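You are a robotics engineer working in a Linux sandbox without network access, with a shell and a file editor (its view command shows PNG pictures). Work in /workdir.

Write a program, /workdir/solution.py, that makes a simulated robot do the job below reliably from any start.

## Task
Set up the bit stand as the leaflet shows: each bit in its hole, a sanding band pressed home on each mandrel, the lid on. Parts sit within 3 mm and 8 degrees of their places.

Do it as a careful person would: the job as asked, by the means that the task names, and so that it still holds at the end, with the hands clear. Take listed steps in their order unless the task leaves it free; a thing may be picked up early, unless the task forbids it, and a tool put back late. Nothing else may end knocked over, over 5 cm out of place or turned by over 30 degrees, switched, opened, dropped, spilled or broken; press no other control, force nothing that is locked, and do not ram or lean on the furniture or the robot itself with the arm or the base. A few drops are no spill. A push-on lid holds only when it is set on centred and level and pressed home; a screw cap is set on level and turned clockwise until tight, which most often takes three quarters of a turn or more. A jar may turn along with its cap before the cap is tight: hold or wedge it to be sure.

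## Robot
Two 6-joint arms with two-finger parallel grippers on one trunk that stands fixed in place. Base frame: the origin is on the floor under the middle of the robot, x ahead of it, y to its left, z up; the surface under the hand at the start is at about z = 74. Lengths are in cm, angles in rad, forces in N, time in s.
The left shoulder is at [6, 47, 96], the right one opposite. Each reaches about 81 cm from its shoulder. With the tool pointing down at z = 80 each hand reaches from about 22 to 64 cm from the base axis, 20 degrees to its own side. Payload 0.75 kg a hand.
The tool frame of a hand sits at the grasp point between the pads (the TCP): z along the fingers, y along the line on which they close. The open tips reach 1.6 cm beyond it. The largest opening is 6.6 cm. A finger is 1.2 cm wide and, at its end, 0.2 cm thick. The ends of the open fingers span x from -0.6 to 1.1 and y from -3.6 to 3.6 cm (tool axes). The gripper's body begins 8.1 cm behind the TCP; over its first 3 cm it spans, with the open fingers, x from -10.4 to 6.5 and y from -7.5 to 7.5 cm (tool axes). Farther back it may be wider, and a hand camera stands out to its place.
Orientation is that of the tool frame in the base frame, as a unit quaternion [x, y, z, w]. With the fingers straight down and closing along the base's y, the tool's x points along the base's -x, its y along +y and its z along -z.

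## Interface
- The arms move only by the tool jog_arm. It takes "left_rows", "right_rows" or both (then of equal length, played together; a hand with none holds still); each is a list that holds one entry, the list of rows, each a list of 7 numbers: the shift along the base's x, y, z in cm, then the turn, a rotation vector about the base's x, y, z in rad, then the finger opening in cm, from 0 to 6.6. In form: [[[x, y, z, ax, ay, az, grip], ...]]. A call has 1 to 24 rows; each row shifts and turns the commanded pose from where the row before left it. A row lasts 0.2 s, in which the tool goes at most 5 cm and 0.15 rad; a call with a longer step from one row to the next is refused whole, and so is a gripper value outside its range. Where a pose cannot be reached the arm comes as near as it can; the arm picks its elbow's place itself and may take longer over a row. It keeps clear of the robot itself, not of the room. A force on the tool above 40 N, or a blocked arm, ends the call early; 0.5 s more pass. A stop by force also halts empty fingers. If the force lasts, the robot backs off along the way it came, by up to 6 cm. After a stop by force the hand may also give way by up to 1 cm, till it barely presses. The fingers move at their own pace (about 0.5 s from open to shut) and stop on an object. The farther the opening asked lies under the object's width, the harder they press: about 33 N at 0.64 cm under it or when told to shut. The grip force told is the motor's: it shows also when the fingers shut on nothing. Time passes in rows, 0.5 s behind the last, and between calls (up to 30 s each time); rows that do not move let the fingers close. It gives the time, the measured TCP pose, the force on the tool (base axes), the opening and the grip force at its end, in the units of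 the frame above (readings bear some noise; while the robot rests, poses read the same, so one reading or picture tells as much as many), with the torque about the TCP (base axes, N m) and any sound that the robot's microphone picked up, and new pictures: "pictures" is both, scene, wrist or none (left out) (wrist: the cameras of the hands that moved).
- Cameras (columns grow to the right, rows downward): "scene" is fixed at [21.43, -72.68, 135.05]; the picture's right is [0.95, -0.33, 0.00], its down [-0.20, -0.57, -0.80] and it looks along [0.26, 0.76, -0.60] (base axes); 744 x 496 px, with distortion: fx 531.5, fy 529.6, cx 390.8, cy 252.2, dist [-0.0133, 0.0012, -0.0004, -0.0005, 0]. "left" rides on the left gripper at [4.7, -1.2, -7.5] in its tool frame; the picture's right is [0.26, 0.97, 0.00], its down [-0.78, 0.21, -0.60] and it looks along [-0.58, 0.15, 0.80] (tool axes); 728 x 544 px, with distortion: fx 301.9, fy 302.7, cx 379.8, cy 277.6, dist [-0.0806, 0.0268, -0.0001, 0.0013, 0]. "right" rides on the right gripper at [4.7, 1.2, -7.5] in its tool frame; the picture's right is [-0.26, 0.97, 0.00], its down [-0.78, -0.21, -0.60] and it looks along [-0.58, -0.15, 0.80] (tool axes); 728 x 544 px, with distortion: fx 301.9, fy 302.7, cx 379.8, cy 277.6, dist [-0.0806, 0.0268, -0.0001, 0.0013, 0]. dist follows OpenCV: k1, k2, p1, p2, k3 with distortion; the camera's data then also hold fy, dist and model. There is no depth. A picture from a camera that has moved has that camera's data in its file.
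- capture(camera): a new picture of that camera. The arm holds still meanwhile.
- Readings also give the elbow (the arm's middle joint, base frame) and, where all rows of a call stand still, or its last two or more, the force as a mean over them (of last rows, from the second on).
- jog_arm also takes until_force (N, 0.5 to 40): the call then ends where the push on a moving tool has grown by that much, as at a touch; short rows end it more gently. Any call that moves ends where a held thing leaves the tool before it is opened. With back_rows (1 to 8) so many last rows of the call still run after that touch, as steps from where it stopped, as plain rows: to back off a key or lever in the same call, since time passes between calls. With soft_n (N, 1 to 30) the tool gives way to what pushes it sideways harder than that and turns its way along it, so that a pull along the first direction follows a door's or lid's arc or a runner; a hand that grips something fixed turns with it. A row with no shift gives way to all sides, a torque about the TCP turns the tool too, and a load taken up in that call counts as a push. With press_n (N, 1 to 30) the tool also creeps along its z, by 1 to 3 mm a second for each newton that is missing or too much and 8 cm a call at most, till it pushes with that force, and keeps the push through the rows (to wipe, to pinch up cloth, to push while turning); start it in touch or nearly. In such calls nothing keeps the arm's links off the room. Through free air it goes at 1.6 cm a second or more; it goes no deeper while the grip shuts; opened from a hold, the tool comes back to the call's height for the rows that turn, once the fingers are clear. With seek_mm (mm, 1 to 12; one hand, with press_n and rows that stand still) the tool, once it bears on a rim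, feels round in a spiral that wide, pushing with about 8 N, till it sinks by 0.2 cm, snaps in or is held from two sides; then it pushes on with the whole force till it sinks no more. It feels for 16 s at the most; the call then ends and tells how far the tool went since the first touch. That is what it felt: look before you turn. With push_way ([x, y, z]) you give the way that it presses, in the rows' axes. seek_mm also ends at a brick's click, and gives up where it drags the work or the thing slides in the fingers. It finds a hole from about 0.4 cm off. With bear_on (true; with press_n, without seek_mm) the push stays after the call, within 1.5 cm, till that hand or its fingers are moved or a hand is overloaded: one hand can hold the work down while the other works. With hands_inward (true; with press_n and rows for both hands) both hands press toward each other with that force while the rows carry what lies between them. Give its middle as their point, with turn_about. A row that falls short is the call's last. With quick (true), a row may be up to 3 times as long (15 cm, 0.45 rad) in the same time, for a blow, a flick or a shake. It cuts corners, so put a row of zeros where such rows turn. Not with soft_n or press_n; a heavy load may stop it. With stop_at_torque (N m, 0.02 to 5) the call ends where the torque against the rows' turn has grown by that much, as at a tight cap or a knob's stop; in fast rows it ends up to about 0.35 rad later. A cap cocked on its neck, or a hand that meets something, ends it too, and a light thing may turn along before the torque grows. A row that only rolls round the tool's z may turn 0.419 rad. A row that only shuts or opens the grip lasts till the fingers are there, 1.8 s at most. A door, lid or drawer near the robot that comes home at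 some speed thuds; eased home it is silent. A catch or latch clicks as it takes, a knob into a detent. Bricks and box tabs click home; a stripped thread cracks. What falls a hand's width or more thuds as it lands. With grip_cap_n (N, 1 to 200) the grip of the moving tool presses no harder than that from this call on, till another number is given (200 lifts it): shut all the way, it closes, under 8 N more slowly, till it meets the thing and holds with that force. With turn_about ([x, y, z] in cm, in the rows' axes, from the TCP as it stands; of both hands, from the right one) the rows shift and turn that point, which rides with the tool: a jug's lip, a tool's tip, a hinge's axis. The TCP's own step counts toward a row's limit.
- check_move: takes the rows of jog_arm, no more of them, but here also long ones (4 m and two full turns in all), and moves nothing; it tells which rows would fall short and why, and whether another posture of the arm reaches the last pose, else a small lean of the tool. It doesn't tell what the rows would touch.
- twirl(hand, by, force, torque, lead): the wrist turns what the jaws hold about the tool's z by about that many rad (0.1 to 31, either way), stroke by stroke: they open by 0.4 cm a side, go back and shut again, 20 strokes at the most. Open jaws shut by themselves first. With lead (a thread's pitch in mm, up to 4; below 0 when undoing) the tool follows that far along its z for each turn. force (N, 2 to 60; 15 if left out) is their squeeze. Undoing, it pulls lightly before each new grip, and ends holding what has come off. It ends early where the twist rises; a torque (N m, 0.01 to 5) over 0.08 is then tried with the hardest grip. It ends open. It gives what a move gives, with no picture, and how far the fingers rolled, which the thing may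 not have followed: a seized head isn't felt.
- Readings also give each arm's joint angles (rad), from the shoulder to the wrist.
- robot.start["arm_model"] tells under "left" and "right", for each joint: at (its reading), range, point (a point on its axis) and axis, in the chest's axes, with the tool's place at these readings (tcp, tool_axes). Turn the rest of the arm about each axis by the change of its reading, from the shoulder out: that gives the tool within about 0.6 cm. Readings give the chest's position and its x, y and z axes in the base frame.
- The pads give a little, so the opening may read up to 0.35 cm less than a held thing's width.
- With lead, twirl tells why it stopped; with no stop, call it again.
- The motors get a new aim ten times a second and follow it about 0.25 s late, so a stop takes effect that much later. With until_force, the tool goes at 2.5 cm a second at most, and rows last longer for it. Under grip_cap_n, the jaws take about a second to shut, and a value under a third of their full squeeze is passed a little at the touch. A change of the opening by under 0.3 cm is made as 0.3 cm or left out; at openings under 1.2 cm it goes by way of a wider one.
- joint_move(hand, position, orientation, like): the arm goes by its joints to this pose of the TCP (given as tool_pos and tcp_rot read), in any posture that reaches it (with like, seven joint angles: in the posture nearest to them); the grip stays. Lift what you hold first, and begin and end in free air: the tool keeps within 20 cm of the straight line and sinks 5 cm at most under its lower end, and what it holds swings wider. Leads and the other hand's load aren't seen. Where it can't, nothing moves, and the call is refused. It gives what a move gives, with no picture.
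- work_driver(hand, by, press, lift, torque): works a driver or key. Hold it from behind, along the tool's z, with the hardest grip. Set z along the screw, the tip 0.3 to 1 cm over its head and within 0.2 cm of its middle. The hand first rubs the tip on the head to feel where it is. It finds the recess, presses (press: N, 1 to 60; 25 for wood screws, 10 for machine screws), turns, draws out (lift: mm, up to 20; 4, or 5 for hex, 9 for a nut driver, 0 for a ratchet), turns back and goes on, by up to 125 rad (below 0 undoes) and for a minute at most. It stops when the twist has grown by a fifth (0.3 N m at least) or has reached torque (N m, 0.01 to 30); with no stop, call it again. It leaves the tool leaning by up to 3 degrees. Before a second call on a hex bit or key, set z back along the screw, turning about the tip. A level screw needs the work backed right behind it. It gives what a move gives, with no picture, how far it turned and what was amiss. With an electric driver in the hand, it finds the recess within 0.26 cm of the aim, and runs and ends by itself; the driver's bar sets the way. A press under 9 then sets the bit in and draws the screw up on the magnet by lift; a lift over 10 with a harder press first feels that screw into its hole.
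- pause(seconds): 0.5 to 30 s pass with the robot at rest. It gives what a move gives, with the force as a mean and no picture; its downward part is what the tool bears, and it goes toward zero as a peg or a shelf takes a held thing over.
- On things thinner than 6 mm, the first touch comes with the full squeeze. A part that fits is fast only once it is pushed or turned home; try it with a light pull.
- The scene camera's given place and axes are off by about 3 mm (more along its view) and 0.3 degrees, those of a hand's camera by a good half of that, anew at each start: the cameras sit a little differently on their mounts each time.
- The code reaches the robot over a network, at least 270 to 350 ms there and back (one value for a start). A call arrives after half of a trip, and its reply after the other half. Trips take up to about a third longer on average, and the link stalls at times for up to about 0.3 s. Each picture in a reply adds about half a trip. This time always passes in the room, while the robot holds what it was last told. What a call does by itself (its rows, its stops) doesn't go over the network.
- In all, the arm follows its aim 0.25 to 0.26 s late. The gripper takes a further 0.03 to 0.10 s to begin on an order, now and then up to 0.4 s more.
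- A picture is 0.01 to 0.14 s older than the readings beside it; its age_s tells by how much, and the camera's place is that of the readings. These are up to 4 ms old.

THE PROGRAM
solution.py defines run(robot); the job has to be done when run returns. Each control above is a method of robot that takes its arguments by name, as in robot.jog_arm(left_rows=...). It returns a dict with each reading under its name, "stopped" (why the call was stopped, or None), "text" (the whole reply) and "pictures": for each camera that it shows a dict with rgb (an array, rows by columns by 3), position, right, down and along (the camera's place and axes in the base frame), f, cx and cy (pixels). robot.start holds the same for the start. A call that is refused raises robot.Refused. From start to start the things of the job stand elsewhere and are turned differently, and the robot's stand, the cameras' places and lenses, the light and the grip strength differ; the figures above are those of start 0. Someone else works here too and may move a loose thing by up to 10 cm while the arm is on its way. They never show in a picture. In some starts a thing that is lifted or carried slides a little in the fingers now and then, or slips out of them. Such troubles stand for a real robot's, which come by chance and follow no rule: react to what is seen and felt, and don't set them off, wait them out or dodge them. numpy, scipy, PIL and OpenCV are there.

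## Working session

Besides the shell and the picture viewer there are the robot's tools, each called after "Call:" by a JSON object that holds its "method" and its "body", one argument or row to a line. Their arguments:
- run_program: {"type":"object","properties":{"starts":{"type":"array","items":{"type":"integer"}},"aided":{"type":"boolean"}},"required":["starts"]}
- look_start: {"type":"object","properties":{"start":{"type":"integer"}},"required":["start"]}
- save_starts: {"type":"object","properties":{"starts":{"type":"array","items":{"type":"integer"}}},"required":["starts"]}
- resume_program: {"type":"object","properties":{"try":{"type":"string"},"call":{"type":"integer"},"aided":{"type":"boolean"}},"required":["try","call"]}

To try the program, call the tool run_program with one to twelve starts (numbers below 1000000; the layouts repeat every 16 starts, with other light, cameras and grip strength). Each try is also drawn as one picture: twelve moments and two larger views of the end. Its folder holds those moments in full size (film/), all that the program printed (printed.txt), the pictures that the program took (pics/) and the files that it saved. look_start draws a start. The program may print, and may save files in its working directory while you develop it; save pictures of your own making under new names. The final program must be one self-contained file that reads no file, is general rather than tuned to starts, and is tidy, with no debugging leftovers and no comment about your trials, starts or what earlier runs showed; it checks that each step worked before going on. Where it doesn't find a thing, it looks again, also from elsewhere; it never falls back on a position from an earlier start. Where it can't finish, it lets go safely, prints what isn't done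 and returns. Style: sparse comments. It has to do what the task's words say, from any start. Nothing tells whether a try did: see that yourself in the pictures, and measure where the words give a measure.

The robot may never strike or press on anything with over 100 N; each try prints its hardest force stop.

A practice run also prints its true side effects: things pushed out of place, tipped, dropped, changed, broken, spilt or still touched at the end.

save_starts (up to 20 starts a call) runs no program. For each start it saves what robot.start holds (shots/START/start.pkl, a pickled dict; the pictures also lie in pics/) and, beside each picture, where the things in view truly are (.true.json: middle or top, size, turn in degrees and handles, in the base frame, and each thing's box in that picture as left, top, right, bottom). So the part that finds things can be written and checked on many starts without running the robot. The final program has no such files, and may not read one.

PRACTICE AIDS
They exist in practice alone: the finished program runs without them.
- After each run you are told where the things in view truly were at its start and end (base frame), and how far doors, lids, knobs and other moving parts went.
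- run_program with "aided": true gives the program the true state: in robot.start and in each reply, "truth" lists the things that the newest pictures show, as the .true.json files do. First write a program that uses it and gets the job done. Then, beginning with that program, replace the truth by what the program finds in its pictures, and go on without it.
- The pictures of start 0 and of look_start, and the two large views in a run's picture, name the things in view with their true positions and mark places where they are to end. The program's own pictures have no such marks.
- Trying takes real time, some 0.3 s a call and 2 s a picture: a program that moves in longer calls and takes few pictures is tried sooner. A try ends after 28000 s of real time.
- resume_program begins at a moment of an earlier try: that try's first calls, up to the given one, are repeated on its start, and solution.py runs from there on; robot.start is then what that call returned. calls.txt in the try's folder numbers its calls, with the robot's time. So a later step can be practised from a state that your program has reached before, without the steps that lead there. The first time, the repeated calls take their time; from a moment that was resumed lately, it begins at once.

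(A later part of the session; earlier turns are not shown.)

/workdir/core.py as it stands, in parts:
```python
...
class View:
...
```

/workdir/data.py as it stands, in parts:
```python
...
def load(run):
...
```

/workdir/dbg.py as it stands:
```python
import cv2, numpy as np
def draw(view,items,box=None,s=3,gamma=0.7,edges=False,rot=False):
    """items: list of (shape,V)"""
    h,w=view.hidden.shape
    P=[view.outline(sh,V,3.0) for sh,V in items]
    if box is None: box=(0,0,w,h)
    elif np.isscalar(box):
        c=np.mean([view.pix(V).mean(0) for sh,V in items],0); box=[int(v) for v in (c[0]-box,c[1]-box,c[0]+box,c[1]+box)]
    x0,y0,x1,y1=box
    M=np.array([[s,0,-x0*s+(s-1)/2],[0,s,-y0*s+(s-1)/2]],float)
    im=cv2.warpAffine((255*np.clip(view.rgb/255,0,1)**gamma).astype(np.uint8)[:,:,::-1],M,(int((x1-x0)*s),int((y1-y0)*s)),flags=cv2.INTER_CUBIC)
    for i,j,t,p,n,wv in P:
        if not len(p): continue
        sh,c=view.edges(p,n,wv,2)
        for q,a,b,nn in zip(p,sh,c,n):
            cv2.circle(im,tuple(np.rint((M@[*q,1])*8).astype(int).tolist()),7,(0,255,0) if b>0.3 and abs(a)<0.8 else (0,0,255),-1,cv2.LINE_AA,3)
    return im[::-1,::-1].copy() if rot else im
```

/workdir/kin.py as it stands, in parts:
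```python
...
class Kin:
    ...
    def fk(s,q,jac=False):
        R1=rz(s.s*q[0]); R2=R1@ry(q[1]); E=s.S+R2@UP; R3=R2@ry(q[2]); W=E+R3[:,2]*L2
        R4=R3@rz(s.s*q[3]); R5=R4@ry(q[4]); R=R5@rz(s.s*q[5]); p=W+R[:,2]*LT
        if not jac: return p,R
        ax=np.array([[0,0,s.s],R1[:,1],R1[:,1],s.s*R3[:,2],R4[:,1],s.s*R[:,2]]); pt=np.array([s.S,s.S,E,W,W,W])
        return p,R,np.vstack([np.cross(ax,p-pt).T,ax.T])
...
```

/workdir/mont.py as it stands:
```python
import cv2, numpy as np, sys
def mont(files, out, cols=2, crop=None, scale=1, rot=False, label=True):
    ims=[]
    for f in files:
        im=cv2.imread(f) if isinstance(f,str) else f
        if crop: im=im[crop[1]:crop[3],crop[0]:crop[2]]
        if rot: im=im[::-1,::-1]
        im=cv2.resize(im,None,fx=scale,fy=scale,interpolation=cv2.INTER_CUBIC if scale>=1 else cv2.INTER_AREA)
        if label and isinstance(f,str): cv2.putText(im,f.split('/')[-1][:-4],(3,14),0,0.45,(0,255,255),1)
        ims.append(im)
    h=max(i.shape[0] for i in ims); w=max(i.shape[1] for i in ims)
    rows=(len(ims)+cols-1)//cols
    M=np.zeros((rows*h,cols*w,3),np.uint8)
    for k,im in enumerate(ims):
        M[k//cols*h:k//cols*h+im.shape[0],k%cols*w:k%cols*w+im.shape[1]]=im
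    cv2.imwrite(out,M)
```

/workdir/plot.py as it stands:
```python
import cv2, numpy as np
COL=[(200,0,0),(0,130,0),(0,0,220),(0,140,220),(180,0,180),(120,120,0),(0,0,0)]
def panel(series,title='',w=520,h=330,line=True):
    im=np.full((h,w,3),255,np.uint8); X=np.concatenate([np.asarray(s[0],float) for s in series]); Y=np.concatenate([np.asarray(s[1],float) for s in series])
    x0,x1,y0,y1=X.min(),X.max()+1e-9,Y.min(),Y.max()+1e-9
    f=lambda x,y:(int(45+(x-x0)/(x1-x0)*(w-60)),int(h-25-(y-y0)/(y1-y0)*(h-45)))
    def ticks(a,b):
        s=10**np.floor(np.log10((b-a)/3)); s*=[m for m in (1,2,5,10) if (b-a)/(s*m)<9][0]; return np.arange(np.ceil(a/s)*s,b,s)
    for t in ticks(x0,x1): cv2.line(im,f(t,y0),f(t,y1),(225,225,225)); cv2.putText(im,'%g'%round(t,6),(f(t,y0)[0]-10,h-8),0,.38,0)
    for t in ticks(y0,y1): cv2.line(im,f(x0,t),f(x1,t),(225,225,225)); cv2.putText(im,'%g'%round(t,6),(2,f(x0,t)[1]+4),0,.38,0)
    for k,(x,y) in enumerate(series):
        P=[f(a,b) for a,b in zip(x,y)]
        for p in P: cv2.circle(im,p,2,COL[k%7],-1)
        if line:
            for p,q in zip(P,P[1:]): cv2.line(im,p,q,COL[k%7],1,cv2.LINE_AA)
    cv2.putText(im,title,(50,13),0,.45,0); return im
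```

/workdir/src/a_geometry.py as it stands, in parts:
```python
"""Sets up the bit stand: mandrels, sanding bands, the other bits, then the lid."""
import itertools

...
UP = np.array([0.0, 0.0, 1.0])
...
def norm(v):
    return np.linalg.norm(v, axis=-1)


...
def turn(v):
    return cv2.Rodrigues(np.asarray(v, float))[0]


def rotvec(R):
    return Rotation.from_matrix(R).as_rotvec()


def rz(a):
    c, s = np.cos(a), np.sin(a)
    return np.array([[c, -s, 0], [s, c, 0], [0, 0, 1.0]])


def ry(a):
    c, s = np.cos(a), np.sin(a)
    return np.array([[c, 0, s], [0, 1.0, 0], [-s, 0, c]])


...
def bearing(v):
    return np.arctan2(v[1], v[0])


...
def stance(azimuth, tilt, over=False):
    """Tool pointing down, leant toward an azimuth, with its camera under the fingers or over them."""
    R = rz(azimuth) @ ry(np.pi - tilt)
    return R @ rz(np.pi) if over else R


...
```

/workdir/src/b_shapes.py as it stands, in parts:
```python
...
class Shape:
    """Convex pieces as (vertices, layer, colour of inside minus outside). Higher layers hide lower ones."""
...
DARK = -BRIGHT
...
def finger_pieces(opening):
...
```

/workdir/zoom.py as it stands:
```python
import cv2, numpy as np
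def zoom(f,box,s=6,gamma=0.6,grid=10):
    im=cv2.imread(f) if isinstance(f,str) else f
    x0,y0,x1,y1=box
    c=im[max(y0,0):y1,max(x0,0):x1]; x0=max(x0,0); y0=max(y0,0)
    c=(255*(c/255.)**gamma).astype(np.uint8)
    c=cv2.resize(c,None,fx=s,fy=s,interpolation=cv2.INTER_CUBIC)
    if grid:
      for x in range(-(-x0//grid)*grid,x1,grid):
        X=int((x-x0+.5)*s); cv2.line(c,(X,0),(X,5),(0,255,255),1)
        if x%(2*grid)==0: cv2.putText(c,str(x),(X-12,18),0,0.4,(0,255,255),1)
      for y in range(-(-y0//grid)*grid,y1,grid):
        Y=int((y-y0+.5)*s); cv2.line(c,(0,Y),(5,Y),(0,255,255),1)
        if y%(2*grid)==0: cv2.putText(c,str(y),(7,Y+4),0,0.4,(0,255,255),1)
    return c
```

Call:
{"method": "run_program", "body": {
  "starts": [13,1],
  "aided": true
}}

```text
start 13: the program ran to its end; ended at 503 s after 189 calls; force stops 0; side effects: none; picture: runs/018_start13/film.png
truly, at the start (base frame, cm): bit stand base middle [48.9, 5.2, 75.3], turned 37.0 degrees; ceramic flame bit middle [54.2, 25.0, 77.1], turned -86.0 degrees; silicone polisher bit middle [50.4, 21.1, 77.2], turned -86.0 degrees; nylon brush bit middle [53.8, 28.6, 77.1], turned -86.0 degrees; band mandrel middle [49.9, 28.3, 77.0], turned -86.0 degrees; band mandrel middle [50.2, 24.7, 77.0], turned -86.0 degrees; band mandrel middle [53.6, 32.2, 77.0], turned -86.0 degrees; band mandrel middle [54.5, 21.4, 77.0], turned -86.0 degrees; bit stand lid middle [55.2, -33.1, 77.7], turned 103.0 degrees; brown sanding band middle [50.2, -7.3, 74.4], turned 3.0 degrees; yellow sanding band middle [33.1, -17.6, 74.4], turned 8.0 degrees; pink sanding band middle [60.4, -8.5, 74.4], turned 17.0 degrees; blue sanding band middle [36.5, -36.0, 74.4], turned -180.0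 degrees; bit board middle [52.0, 26.6, 75.2], turned -86.0 degrees; band board middle [52.7, -27.9, 74.6], turned -94.0 degrees
truly, at the end (base frame, cm): bit stand base middle [48.9, 5.2, 75.3], turned 37.0 degrees; ceramic flame bit middle [54.2, 25.0, 77.1], turned -86.0 degrees; silicone polisher bit middle [50.4, 21.1, 77.2], turned -86.0 degrees; nylon brush bit middle [53.8, 28.6, 77.1], turned -86.0 degrees; band mandrel middle [49.9, 28.3, 77.0], turned -86.0 degrees; band mandrel middle [50.2, 24.7, 77.0], turned -86.0 degrees; band mandrel middle [53.6, 32.2, 77.0], turned -86.0 degrees; band mandrel middle [54.5, 21.4, 77.0], turned -86.0 degrees; bit stand lid middle [55.2, -33.1, 77.7], turned 103.0 degrees; brown sanding band middle [50.2, -7.3, 74.4], turned 3.0 degrees; yellow sanding band middle [33.1, -17.6, 74.4], turned 8.0 degrees; pink sanding band middle [60.4, -8.5, 74.4], turned 17.0 degrees; blue sanding band middle [36.5, -36.0, 74.4], turned -180.0 degrees; bit board middle [52.0, 26.6, 75.2], turned -86.0 degrees; band board middle [52.7, -27.9, 74.6], turned -94.0 degrees

start 1: the program ran to its end; ended at 474 s after 186 calls; force stops 0; side effects: none; picture: runs/018_start1/film.png
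truly, at the start (base frame, cm): bit stand base middle [45.7, 3.4, 75.3], turned 119.0 degrees; ceramic flame bit middle [52.6, 30.5, 77.1], turned -84.0 degrees; carbide barrel bit middle [47.8, 37.2, 77.0], turned -84.0 degrees; silicone polisher bit middle [48.9, 26.5, 77.2], turned -84.0 degrees; nylon brush bit middle [52.1, 34.1, 77.1], turned -84.0 degrees; band mandrel middle [48.2, 33.6, 77.0], turned -84.0 degrees; band mandrel middle [48.6, 30.1, 77.0], turned -84.0 degrees; band mandrel middle [51.8, 37.6, 77.0], turned -84.0 degrees; band mandrel middle [53.0, 26.9, 77.0], turned -84.0 degrees; bit stand lid middle [53.6, -24.8, 77.7], turned 75.0 degrees; brown sanding band middle [57.4, -7.3, 74.4], turned 48.0 degrees; yellow sanding band middle [45.9, -9.4, 74.4], turned 26.0 degrees; pink sanding band middle [33.9, -7.6, 74.4], turned -2.0 degrees; blue sanding band middle [30.9, -34.2, 74.4], turned -70.0 degrees; band board middle [51.0, -21.8, 74.6], turned -90.0 degrees; bit board middle [50.4, 32.1, 75.2], turned -84.0 degrees
truly, at the end (base frame, cm): bit stand base middle [45.7, 3.4, 75.3], turned 119.0 degrees; ceramic flame bit middle [52.6, 30.5, 77.1], turned -84.0 degrees; carbide barrel bit middle [47.8, 37.2, 77.0], turned -84.0 degrees; silicone polisher bit middle [48.9, 26.5, 77.2], turned -84.0 degrees; nylon brush bit middle [52.1, 34.1, 77.1], turned -84.0 degrees; band mandrel middle [48.2, 33.6, 77.0], turned -84.0 degrees; band mandrel middle [48.6, 30.1, 77.0], turned -84.0 degrees; band mandrel middle [51.8, 37.6, 77.0], turned -84.0 degrees; band mandrel middle [53.0, 26.9, 77.0], turned -84.0 degrees; bit stand lid middle [53.6, -24.8, 77.7], turned 75.0 degrees; brown sanding band middle [57.4, -7.3, 74.4], turned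 48.0 degrees; yellow sanding band middle [45.9, -9.4, 74.4], turned 26.0 degrees; pink sanding band middle [33.9, -7.6, 74.4], turned -2.0 degrees; blue sanding band middle [30.9, -34.2, 74.4], turned -70.0 degrees; bit board middle [50.4, 32.1, 75.2], turned -84.0 degrees; band board middle [51.0, -21.8, 74.6], turned -90.0 degrees
```

```bash
cd /workdir && python - <<'E'
import pickle,numpy as np,glob
from plot import *; from mont import mont
from kin import *
np.set_printoptions(precision=1,suppress=True,linewidth=200)
ims=[]
for f in sorted(glob.glob('runs/018*/D.pkl')):
  D=pickle.load(open(f,'rb'))
  for h in ('left','right'):
    d=[x for x in D if x[0]==h]; c=np.array([x[1] for x in d]); s=np.array([x[2] for x in d]); q=np.array([x[3] for x in d])
    K=Kin(h); lever=np.array([-K.fk(x,True)[2][2]+ (np.cross(K.fk(x,True)[2][3:].T,K.fk(x)[1]@[-1.,0,10.])[:,2]) for x in c])
    dev=(q-c)*1000
    print(f[5:16],h)
    for j in range(6):
        A=np.c_[np.ones(len(c)),s[:,j],lever[:,j],np.abs(lever[:,j])*s[:,j]]
        w=np.linalg.lstsq(A,dev[:,j],rcond=None)[0]; w2=np.linalg.lstsq(A[:,:2],dev[:,j],rcond=None)[0]
        print('  j%d'%(j+1),'centre %.1f half %.1f rms %.1f'%(*w2,(dev[:,j]-A[:,:2]@w2).std()),'| lever',w.round(2).tolist(),'rms %.1f'%(dev[:,j]-A@w).std(), lever[:,j].min().round(),lever[:,j].max().round())
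E
```

```text
018_start1/ left
  j1 centre -0.2 half -2.4 rms 1.9 | lever [-0.24, -2.36, 0.0, 0.0] rms 1.9 0.0 0.0
  j2 centre 10.5 half -12.6 rms 7.4 | lever [-22.75, -4.93, 0.73, -0.17] rms 3.7 28.0 57.0
  j3 centre 0.6 half -7.3 rms 4.1 | lever [0.49, -6.39, 0.0, -0.03] rms 4.1 23.0 31.0
  j4 centre 1.7 half -3.0 rms 14.4 | lever [0.61, -3.19, 5.53, 0.14] rms 10.3 -3.0 4.0
  j5 centre 13.9 half -3.8 rms 6.7 | lever [10.8, -4.17, 2.39, 0.21] rms 5.7 -3.0 3.0
  j6 centre -5.7 half -3.5 rms 15.4 | lever [-6.13, -2.57, 1058.78, -122.92] rms 12.0 -0.0 0.0
018_start1/ right
  j1 centre -0.4 half -3.3 rms 3.0 | lever [-0.35, -3.3, 0.0, 0.0] rms 3.0 0.0 0.0
  j2 centre -1.3 half -12.0 rms 6.6 | lever [-30.32, -2.79, 0.66, -0.21] rms 3.4 29.0 57.0
  j3 centre -1.3 half -6.8 rms 4.9 | lever [-24.18, 4.36, 0.81, -0.4] rms 4.2 24.0 33.0
  j4 centre -3.1 half -2.6 rms 22.3 | lever [3.52, -2.72, 11.69, 0.09] rms 10.9 -4.0 2.0
  j5 centre 24.0 half -3.6 rms 7.7 | lever [30.16, -3.29, -2.23, -0.11] rms 7.2 1.0 5.0
  j6 centre -4.4 half -2.7 rms 24.3 | lever [-10.16, -3.32, -1593.04, 85.61] rms 20.9 -0.0 0.0
018_start13 left
  j1 centre 1.2 half -2.2 rms 2.0 | lever [1.17, -2.22, 0.0, 0.0] rms 2.0 0.0 0.0
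  j2 centre 5.8 half -12.4 rms 8.8 | lever [-33.15, -8.58, 0.84, -0.08] rms 3.4 33.0 61.0
  j3 centre -3.9 half -6.1 rms 5.1 | lever [8.07, -0.3, -0.42, -0.2] rms 4.9 25.0 34.0
  j4 centre 5.0 half -0.7 rms 34.3 | lever [5.98, -0.51, 15.82, -0.11] rms 22.1 -4.0 3.0
  j5 centre 19.8 half -4.6 rms 6.0 | lever [17.8, -5.18, 0.77, 0.23] rms 5.9 -0.0 5.0
  j6 centre -8.9 half -3.7 rms 35.3 | lever [-8.71, -5.42, 74.64, 177.56] rms 35.2 -0.0 0.0
018_start13 right
  j1 centre -1.1 half -2.4 rms 2.3 | lever [-1.05, -2.4, 0.0, 0.0] rms 2.3 0.0 0.0
  j2 centre 6.7 half -11.7 rms 8.7 | lever [-38.85, -10.89, 0.89, -0.02] rms 3.2 32.0 59.0
  j3 centre -0.7 half -5.2 rms 6.7 | lever [7.55, -12.4, -0.27, 0.24] rms 6.6 22.0 34.0
  j4 centre -1.3 half -2.4 rms 31.1 | lever [-0.11, -3.12, 10.16, 0.4] rms 21.9 -4.0 4.0
  j5 centre 18.0 half -3.6 rms 6.9 | lever [16.23, -4.88, 0.71, 0.44] rms 6.7 -3.0 5.0
  j6 centre -4.7 half -1.8 rms 32.2 | lever [-5.41, -4.59, 888.84, 310.65] rms 31.1 -0.0 0.0
```

```bash
cd /workdir && ls runs/015_start14/film runs/018_start13/film | head -40; python - <<'E'
from mont import mont
import glob,cv2,numpy as np
f=sorted(glob.glob('runs/018_start13/film/*'))
ims=[(255*(cv2.imread(x)/255.)**.6).astype(np.uint8) for x in f[1:12:2]]
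print(ims[0].shape)
mont(ims,'v/a.png',cols=3,label=False,scale=.85)
E
```

```text
runs/015_start14/film:
00_0s.png
01_24s.png
02_48s.png
03_75s.png
04_102s.png
05_131s.png
06_158s.png
07_201s.png
08_251s.png
09_314s.png
10_372s.png
11_458s.png

runs/018_start13/film:
00_0s.png
01_23s.png
02_53s.png
03_79s.png
04_104s.png
05_138s.png
06_165s.png
07_209s.png
08_262s.png
09_325s.png
10_405s.png
11_503s.png
(400, 640, 3)
```

View /workdir/v/a.png

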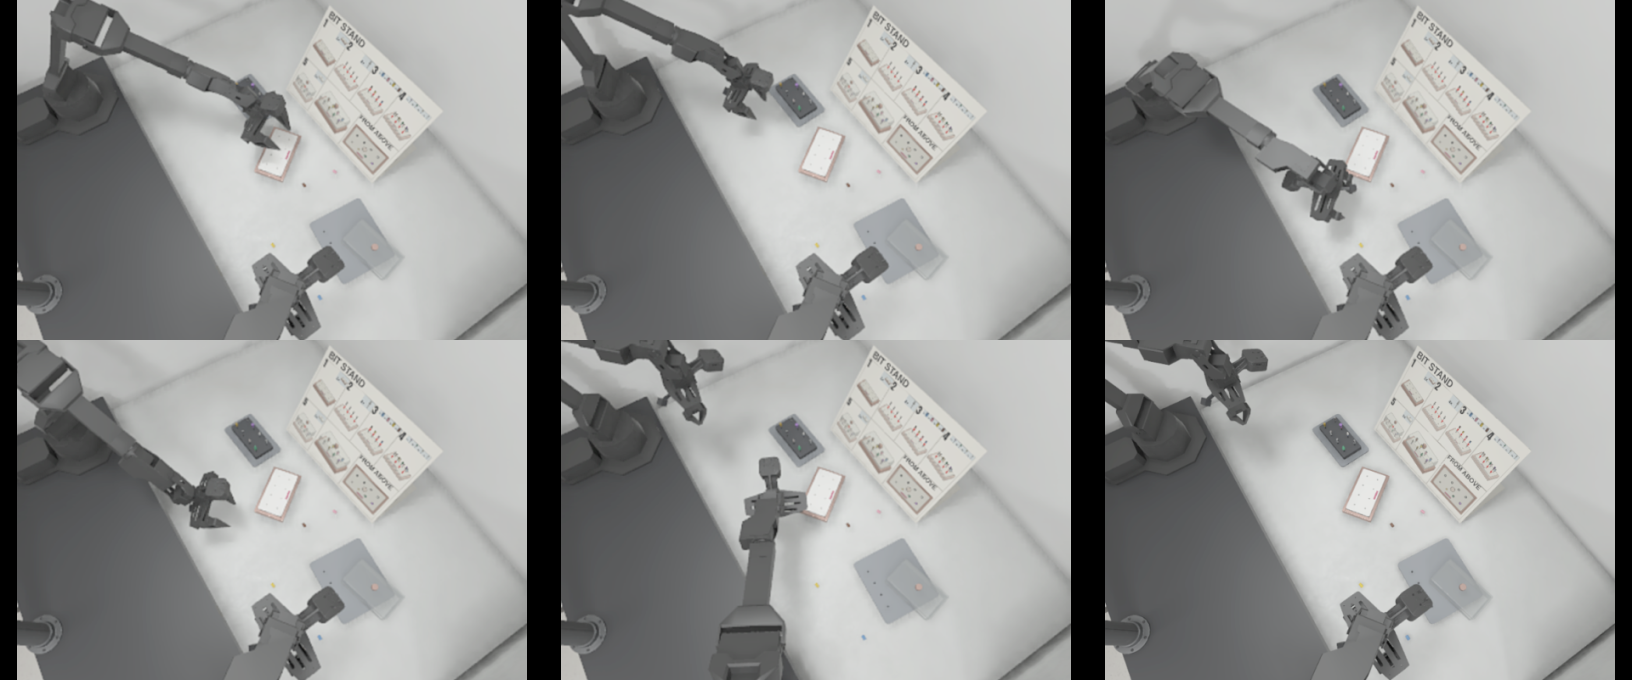

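```bash
cd /workdir && python - <<'E'
from mont import mont
import pickle
ims=[]
for s in (2,6,10):
    st=pickle.load(open(f'shots/{s}/start.pkl','rb'))
    for h in ('left','right'): ims.append(st['pictures'][h]['rgb'][::-1,::-1,::-1].copy())
mont(ims,'v/a.png',cols=2,label=False)
E
```

```text
(no output)
```

View /workdir/v/a.png

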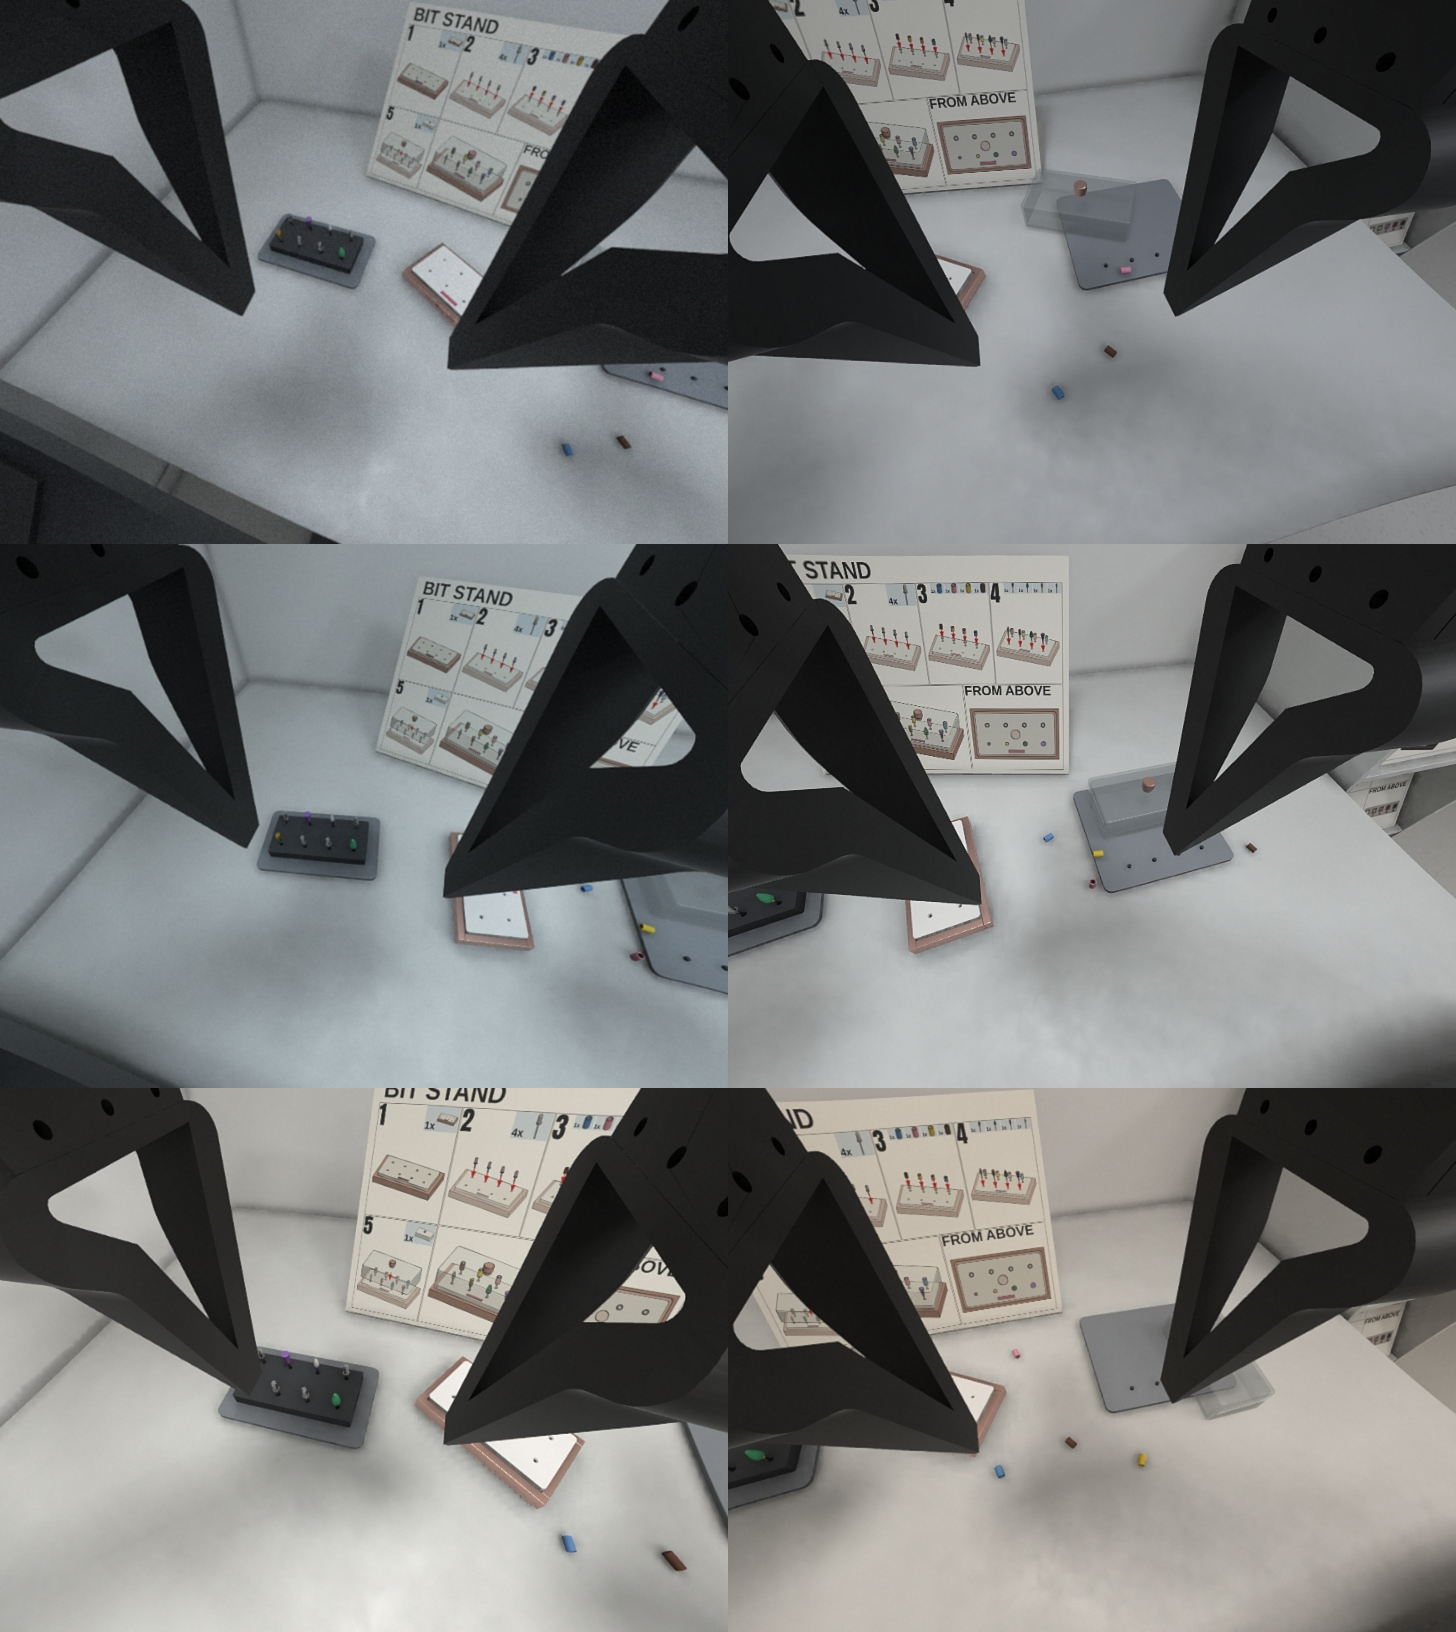

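```bash
cd /workdir && cat t15.py | head -30; python - <<'E'
from data import *
from mont import mont
ims=[]
for run in ('011_start1','011_start4','011_start14'):
    vs=[v for v in load(run) if v.tag and v.tag[2]=='bit stand lid']
    print(run,len(vs),vs[0].T['bit stand lid'])
    for v in vs[1::3][:2]: ims.append((255*(v.rgb/255)**.8).astype(np.uint8)[::-1,::-1,::-1].copy())
mont(ims,'v/a.png',cols=2,label=False)
E
```

```text
from data import *
from dbg import draw
from mont import mont
from zoom import zoom
DEL={('011_start1','left'):[-38.2,-2.7,-1.7,92.4,27.2,-39],('011_start1','right'):[8.5,13.4,-13.9,-37.1,17.6,17],('011_start4','left'):[-17.5,2,-3.4,39.7,8.9,34.8],('011_start4','right'):[10.4,11.7,-22.4,-30.1,18.5,-2.3],('011_start14','left'):[17.8,20.7,-22,-72.2,18.7,10.1],('011_start14','right'):[1,17.7,-20.9,-31.8,34.5,-44.7]}
def views(tag):
    out=[]
    for run in ['011_start1','011_start4','011_start14']:
        for v in load(run):
            if tag is None or v.tag[2]==tag:
                P,R=v.k.fk(v.q+np.array(DEL[run,v.h])/1000); v.R=R@v.M[0]; v.o=P+R@v.M[1]; out.append(v)
    return out
def pose(V,x,c): return (V-c)@turn(x[3:6]).T+c+x[:3]
SL=[(x,y) for y in (2,-2) for x in (-5.4,-1.8,1.8,5.4)]
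b0=np.array([9,5.5,.8,1.0,7.2,3.4,.23])
def board(d):
    a,b,h,r,fa,fb,hr=d
    return [(np.vstack([plate(a,b,0,r),plate(a,b,h,r)]),0,DARK),(np.vstack([plate(fa,fb,h,.01),plate(fa,fb,2.4,.01)]),1,DARK),(plate(fa,fb,2.4,.01),1.5,ANY)]+[(ring(hr,2.4,c,12),3,DARK) for c in SL]
if __name__=='__main__':
    VS=views('bit board'); L=[]; D=[]
    for v in VS:
        b=v.T['bit board']; Rb=rz(np.radians(b['yaw'])); t=np.array([*b['centre'][:2],74])
        S=Shape(board(b0)); x,sc,C,n=fit([v],S,lambda x:pose(S.V@Rb.T+t,x,t),[.2,.2,.2,.01,.01,.02],reaches=(14,12,10,8,6,4,3,2))
        x,sc,C,n=fit([v],S,lambda x:pose(Shape(board(b0+x[6:])).V@Rb.T+t,x,t),[.2,.2,.2,.01,.01,.02]+[.02,.02]+[.1]*4+[.03],x=np.r_[x,np.zeros(7)],reaches=(3,2,2,1.5))
        print(round(sc,2),x[:6],b0+x[6:]); D.append(b0+x[6:])
        L.append(draw(v,[(Shape(board(b0)),pose(Shape(board(b0+x[6:])).V@Rb.T+t,x,t))],(0,0,728,400),0.85,rot=True))
    print(np.median(D,0)); mont(L[:6],'v/a.png',3)
    L=[]
    for v in (VS[3],VS[8]):
      for nm in ('band mandrel','ceramic flame bit','carbide barrel bit','silicone polisher bit','nylon brush bit'):
011_start1 5 {'name': 'bit stand lid', 'centre': [53.6, -24.8, 77.7], 'size': [15.1, 8.3, 5.8], 'yaw': 75.0, 'tilt': 0, 'foot_top_z': [74.8, 80.6]}
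011_start4 5 {'name': 'bit stand lid', 'centre': [52.2, -27.1, 77.7], 'size': [15.1, 8.3, 5.8], 'yaw': -91.0, 'tilt': 0, 'foot_top_z': [74.8, 80.6]}
011_start14 5 {'name': 'bit stand lid', 'centre': [53.7, -26.8, 77.7], 'size': [15.1, 8.3, 5.8], 'yaw': -89.0, 'tilt': 0, 'foot_top_z': [74.8, 80.6]}
```

View /workdir/v/a.png

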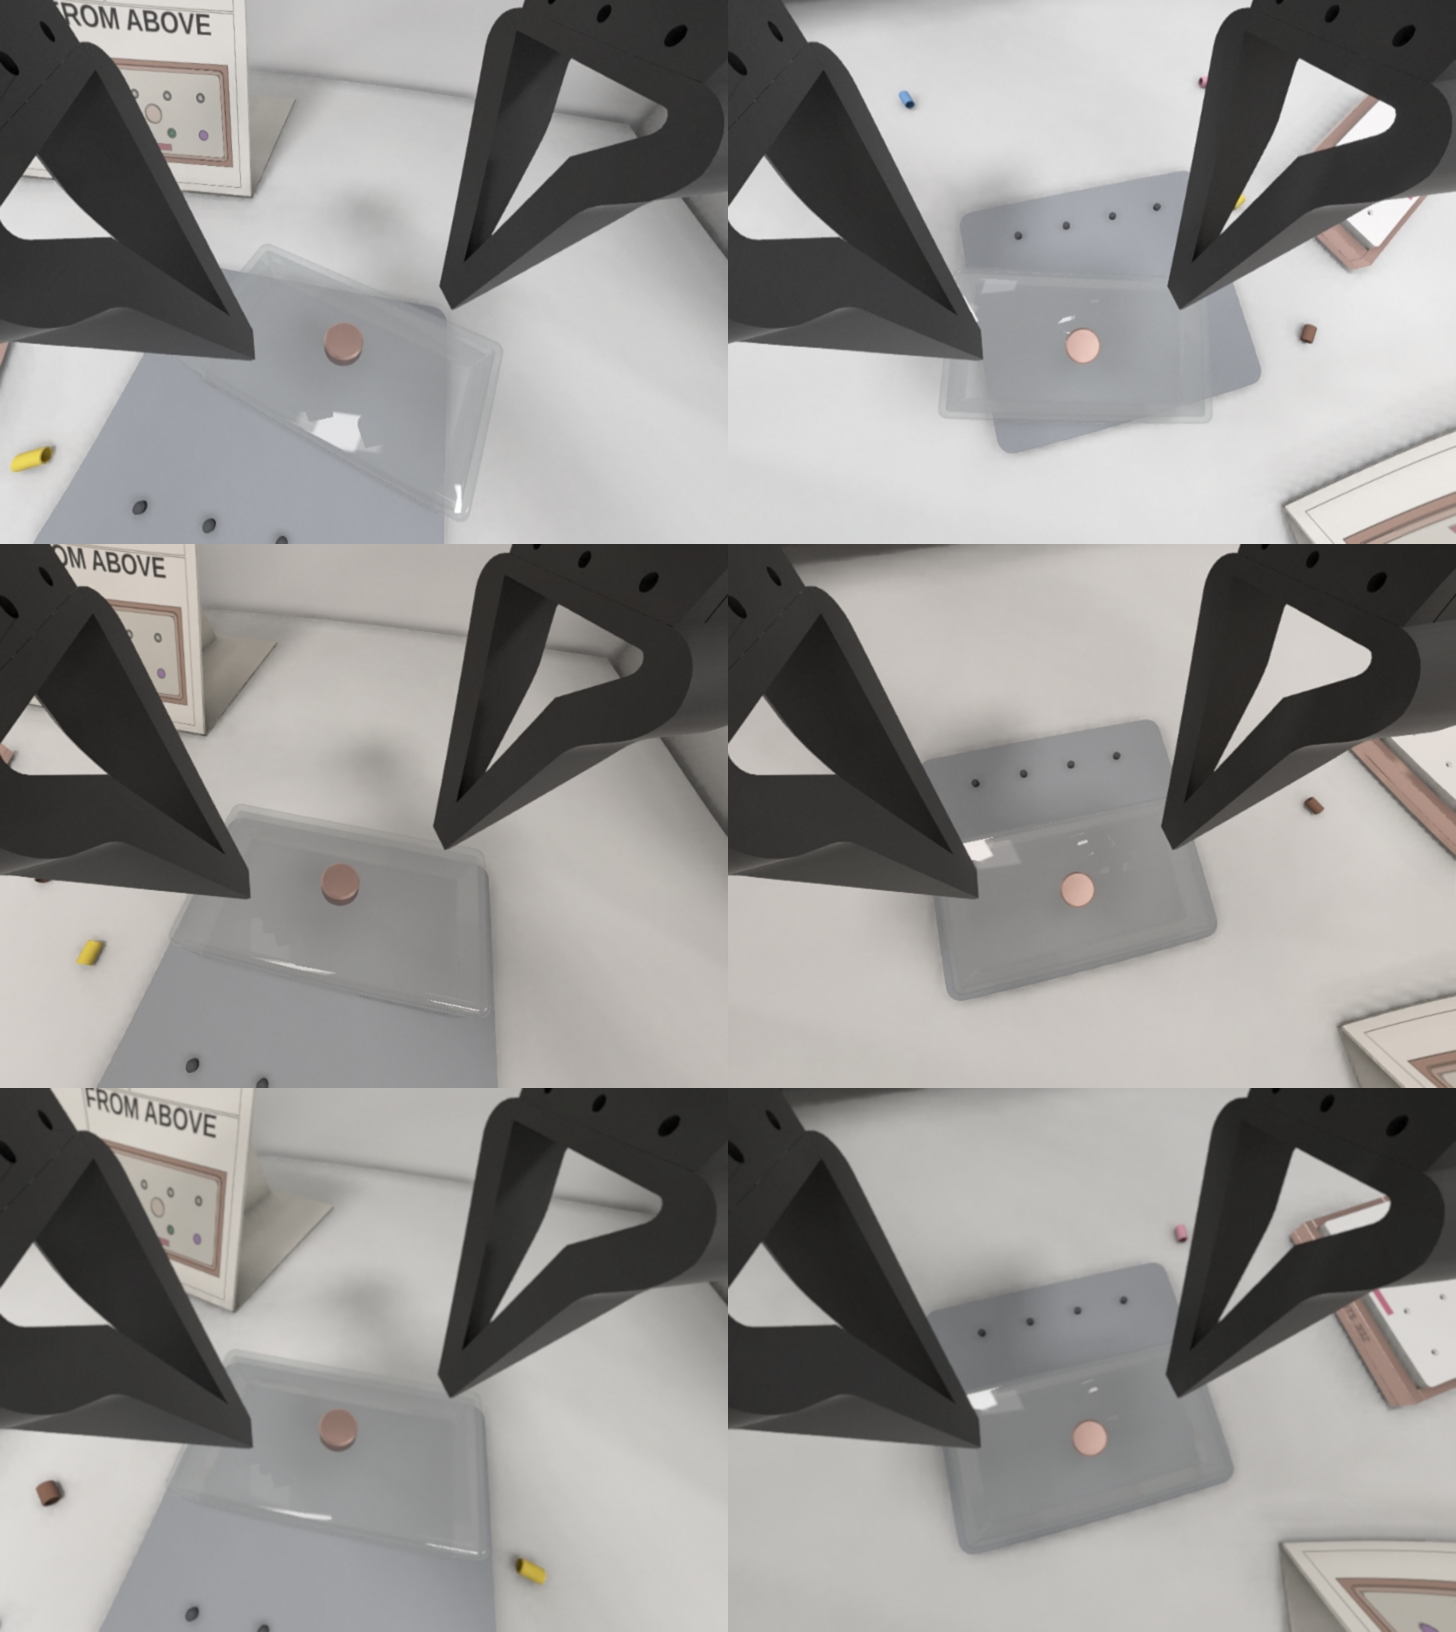

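```bash
cd /workdir
cat > src/d_arm.py <<'E'
# ---------------------------------------------------------------- arms

class Trouble(Exception):
    pass


UPPER_ARM, FOREARM, HAND = np.array([5.955, 0, 30.0]), 30.0, 19.972
LOW = np.array([-3.0, -1.7, 0.1, -2.9, 0.12, -2.97])
HIGH = np.array([3.0, 1.19, 3.0, 2.9, 2.12, 2.97])
PLAY = np.array([0.0024, 0.012, 0.0065, 0.003, 0.004, 0.003])
TIP = np.array([0.35, 0, 1.55])
WIDE = 6.6


class Arm:
    """One arm. Poses are true ones: the readings with the joints' offsets added."""

    def __init__(self, link, side):
        self.link, self.side = link, side
        self.sign = -1 if side == 'left' else 1
        self.shoulder = np.array([6, -47 * self.sign, 0]) + np.round(link.reply['chest position'], 1)
        self.offsets = np.zeros(6)
        self.bias = np.zeros(3)
        self.aim_p, self.aim_R = self.read('tool_pos'), stance(0, 0)
        self.grip = WIDE
        self.held = None
        picture = link.reply['pictures'][side]
        R = Rotation.from_quat(self.read('tcp_rot')).as_matrix()
        self.cam_R = Rotation.from_matrix(R.T @ np.array([picture[k] for k in ('right', 'down', 'along')]).T).as_matrix()
        self.cam_p = (picture['position'] - self.read('tool_pos')) @ R
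        self.seat_camera(picture)

    def read(self, name):
        return np.array(self.link.reply[f'{self.side}_{name}'], float)

    def width(self):
        return float(self.read('grip_width'))

    def joints(self):
        return np.delete(self.read('joint angles'), 2)

    def forward(self, q):
        """Tool position and axes, and a point and an axis for each joint."""
        R1 = rz(self.sign * q[0])
        elbow = self.shoulder + R1 @ ry(q[1]) @ UPPER_ARM
        R3 = R1 @ ry(q[1] + q[2])
        wrist = elbow + FOREARM * R3[:, 2]
        R4 = R3 @ rz(self.sign * q[3])
        R = R4 @ ry(q[4]) @ rz(self.sign * q[5])
        points = np.array([self.shoulder, self.shoulder, elbow, wrist, wrist, wrist])
        axes = np.array([self.sign * UP, R1[:, 1], R1[:, 1], self.sign * R3[:, 2], R4[:, 1], self.sign * R[:, 2]])
        return wrist + HAND * R[:, 2], R, points, axes

    def inverse(self, p, R):
        d = p - HAND * R[:, 2] - self.shoulder
        upper, crook = norm(UPPER_ARM), np.arctan2(UPPER_ARM[0], UPPER_ARM[2])
        bend = np.arccos(np.clip((d @ d - upper ** 2 - FOREARM ** 2) / (2 * upper * FOREARM), -1, 1))
        lean = np.arctan2(norm(d[:2]), d[2]) - np.arctan2(FOREARM * np.sin(bend), upper + FOREARM * np.cos(bend)) - crook
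        M = (rz(bearing(d)) @ ry(lean + bend + crook)).T @ R
        return np.array([self.sign * bearing(d), lean, bend + crook, self.sign * np.arctan2(M[1, 2], M[0, 2]),
                         np.arccos(np.clip(M[2, 2], -1, 1)), self.sign * np.arctan2(M[2, 1], -M[2, 0])])

    def ease(self, p, R):
        """How comfortably a pose is reached: 1 is easy, below 0 is out of reach."""
        q = self.inverse(p, R) - self.offsets
        return min(1.0, (q[2] - 0.55) / 0.4, (q[4] - 0.2) / 0.25, (np.minimum(q - LOW, HIGH - q) / 0.15).min())

    def heading(self, point):
        return bearing(point - self.shoulder)

    def pose(self):
        q = self.joints()
        p, R = self.forward(q + self.offsets)[:2]
        return p + self.read('tool_pos') - self.forward(q)[0] + self.bias, R

    def point(self, local):
        p, R = self.pose()
        return p + R @ local

    def command(self, p, R):
        """The joint command under which the tool comes down to rest at a true pose."""
        lever = norm((p - 10 * R[:, 2] - self.shoulder)[:2])
        return self.inverse(p, R) - self.offsets - [0, 0.00066 * lever - 0.038, -0.007, 0, 0.022, 0]

    def send(self, rows, **options):
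        """Plays rows, and tells why they were stopped if they were."""
        for k in range(0, len(rows), 24):
            part = [[float(v) for v in row] for row in rows[k:k + 24]]
            stopped = self.link.jog(**{f'{self.side}_rows': [part]}, **options)
            if stopped:
                self.aim_p = self.read('tool_pos')
                self.aim_R = Rotation.from_quat(self.read('tcp_rot')).as_matrix()
                return stopped
            for row in part:
                self.aim_p, self.aim_R = self.aim_p + row[:3], turn(row[3:6]) @ self.aim_R
        return None

    def rows_through(self, poses):
        rows, p0, R0 = [], self.aim_p, self.aim_R
        for p, R in poses:
            step = np.r_[p - p0, rotvec(R @ R0.T)]
            n = int(max(norm(step[:3]) / 4.5, norm(step[3:]) / 0.14)) + 1
            rows += [[*step / n, self.grip]] * n
            p0, R0 = p, R
        return rows

    def rows_along(self, *moves, step=0.5):
        rows = []
        for move in moves:
            n = int(norm(move) / step) + 1
            rows += [[*np.asarray(move) / n, 0, 0, 0, self.grip]] * n
        return rows

    def shift(self, *moves, step=0.5, **options):
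        return self.send(self.rows_along(*moves, step=step), **options)

    def lift(self, height, step=0.4):
        """Rises straight after a descent, taking up the joints' play first."""
        q = self.inverse(self.aim_p, self.aim_R)
        way = self.inverse(self.aim_p + UP, self.aim_R) - q
        slack = 1.7 * PLAY * np.clip(way / 0.004, -1, 1)
        return self.send(self.rows_through([self.forward(q + slack)[:2]]) + self.rows_along(height * UP, step=step))

    def swivel(self, S, about):
        """Turns the tool by S about one of its points."""
        return self.send(self.rows_through([(self.aim_p + (np.eye(3) - S) @ self.aim_R @ about, S @ self.aim_R)]))

    def land(self, local, goal, tolerance, tries=12):
        """Brings a point of the tool down to a goal, in hops that all take up the play the same way."""
        hop = rz(self.heading(goal)) @ [0.35, 0.35, 2.0]
        for k in range(tries + 1):
            miss = goal - self.point(local)
            if norm(miss[:2]) < tolerance * (1 + 0.06 * k) and abs(miss[2]) < 0.12:
                return True
            if k < tries:
                miss *= 1.0 if norm(miss[:2]) > 0.15 or abs(miss[2]) > 0.25 else 0.6
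                if self.shift(hop + [*miss[:2], max(miss[2], 0)], min(miss[2], 0) * UP - hop):
                    break
        return False

    def set_grip(self, opening, **options):
        self.grip = opening
        self.send([[0, 0, 0, 0, 0, 0, opening]] * 3, **options)
        return self.width()

    def camera(self, p, R):
        return R @ self.cam_R, p + R @ self.cam_p

    def seat_camera(self, picture):
        """Finds the camera's seat on its mount from the outline of the fingers."""
        view = View(picture, self.cam_R, self.cam_p)
        height, width = view.hidden.shape
        view.hidden[int(0.8 * height):] = view.hidden[:, :width // 5] = view.hidden[:, -width // 6:] = 1
        wedges = Shape(finger_pieces(self.width())[::3])
        x, score, _, _ = fit([view], wedges, lambda x: (wedges.V - view.o - x[:3]) @ turn(x[3:]) + view.o,
                             [0.2] * 3 + [0.003] * 3, reaches=(20, 14, 9, 5, 3, 2, 2))
        if score > 0.8:
            self.cam_p, self.cam_R = self.cam_p + x[:3], turn(x[3:]) @ self.cam_R
        self.lens = View(picture, self.cam_R, self.cam_p)


class Link:
    """The robot, with its newest readings."""

    def __init__(self, robot):
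        self.robot, self.reply = robot, robot.start

    def jog(self, **arguments):
        try:
            self.reply = self.robot.jog_arm(**arguments)
        except self.robot.Refused as reason:
            raise Trouble(f'a move was refused: {reason}')
        return self.reply['stopped']

    def pictures(self, arms):
        self.jog(pictures='wrist', **{f'{arm.side}_rows': [[[0, 0, 0, 0, 0, 0, arm.grip]]] for arm in arms})
        return [self.reply['pictures'][arm.side] for arm in arms]


E
python - <<'E'
import re
s=open('/workdir/src/b_shapes.py').read()
s+='''def box(x, y, z):
    return np.array(list(itertools.product(x, y, z)), float)


BODY = [box((-2.8, 2.8), (-7.5, 7.5), (-11, -7.2)), box((2, 6.5), (-3, 3), (-11, -7)),
        box((-10.4, -2), (-2.8, 2.8), (-14, -8.1)), box((-3.5, 3.5), (-4, 4), (-24, -11))]


def hand_shape(opening):
    return Shape(finger_pieces(opening) + [(V, 0, DARK) for V in BODY])


@functools.lru_cache(None)
def hand_cloud(opening):
    """Points over the hand, and the room that each of them should keep."""
    points = []
    for V, _, _ in finger_pieces(opening)[::3]:
        for t in (0, 0.06, 0.14, 0.24, 0.36, 0.5, 0.66, 0.83, 1):
            a, b, c, d = V[:4] * (1 - t) + V[[6, 4, 7, 5]] * t
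            points += [a, b, c, d, (c + d) / 2]
    points += [p for V, _, _ in finger_pieces(opening)[1::3] for p in V[::4]]
    for V in BODY:
        low, high = V.min(0), V.max(0)
        grid = box(*[np.linspace(a, b, int((b - a) / 2.2) + 2) for a, b in zip(low, high)])
        points += list(grid[((grid == low) | (grid == high)).any(1)])
    points = np.array(points)
    return points, np.clip(0.1 * (1.5 - points[:, 2]), 0, 0.7)


'''
open('/workdir/src/b_shapes.py','w').write(s)
s=open('/workdir/src/a_geometry.py').read().replace('import itertools','import copy\nimport functools\nimport itertools')
open('/workdir/src/a_geometry.py','w').write(s)
E
python - <<'E'
import json
for s in range(16):
    for c in ('scene','left','right'):
        T=[t for t in json.load(open(f'/workdir/shots/{s}/pics/000_{c}.true.json'))['things'] if 'leaf' in t['name']]
        if T: print(s,T[0]); break
E
grep -h -o "leaflet middle[^;]*" -r runs/*/printed.txt | head
```

```text
4 {'name': 'bit stand leaflet', 'centre': [76.8, 9.4, 87.3], 'size': [42.0, 19.3, 26.5], 'yaw': -93.0, 'tilt': 0, 'foot_top_z': [74.0, 100.5], 'box': [410, 93, 673, 357]}
10 {'name': 'bit stand leaflet', 'centre': [74.2, 4.6, 87.3], 'size': [42.0, 19.3, 26.5], 'yaw': -93.0, 'tilt': 0, 'foot_top_z': [74.0, 100.5], 'box': [392, 182, 512, 294]}
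```

```bash
cd /workdir && ls src && tail -32 src/b_shapes.py && wc -l src/*.py && cat build.py
```

```text
a_geometry.py
b_shapes.py
c_view.py
d_arm.py
e_world.py
    return [((V + [0, opening / 2, 0]) * [1, side, 1], 0, DARK) for side in (-1, 1) for V in (wedge, boss, block)]


def box(x, y, z):
    return np.array(list(itertools.product(x, y, z)), float)


BODY = [box((-2.8, 2.8), (-7.5, 7.5), (-11, -7.2)), box((2, 6.5), (-3, 3), (-11, -7)),
        box((-10.4, -2), (-2.8, 2.8), (-14, -8.1)), box((-3.5, 3.5), (-4, 4), (-24, -11))]


def hand_shape(opening):
    return Shape(finger_pieces(opening) + [(V, 0, DARK) for V in BODY])


@functools.lru_cache(None)
def hand_cloud(opening):
    """Points over the hand, and the room that each of them should keep."""
    points = []
    for V, _, _ in finger_pieces(opening)[::3]:
        for t in (0, 0.06, 0.14, 0.24, 0.36, 0.5, 0.66, 0.83, 1):
            a, b, c, d = V[:4] * (1 - t) + V[[6, 4, 7, 5]] * t
            points += [a, b, c, d, (c + d) / 2]
    points += [p for V, _, _ in finger_pieces(opening)[1::3] for p in V[::4]]
    for V in BODY:
        low, high = V.min(0), V.max(0)
        grid = box(*[np.linspace(a, b, int((b - a) / 2.2) + 2) for a, b in zip(low, high)])
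        points += list(grid[((grid == low) | (grid == high)).any(1)])
    points = np.array(points)
    return points, np.clip(0.1 * (1.5 - points[:, 2]), 0, 0.7)


   79 src/a_geometry.py
  109 src/b_shapes.py
  148 src/c_view.py
  179 src/d_arm.py
   93 src/e_world.py
  608 total
import glob,sys
files=sorted(glob.glob('/workdir/src/[a-z]_*.py'))
open('/workdir/core.py','w').write(''.join(open(f).read() for f in files).rstrip()+'\n')
```

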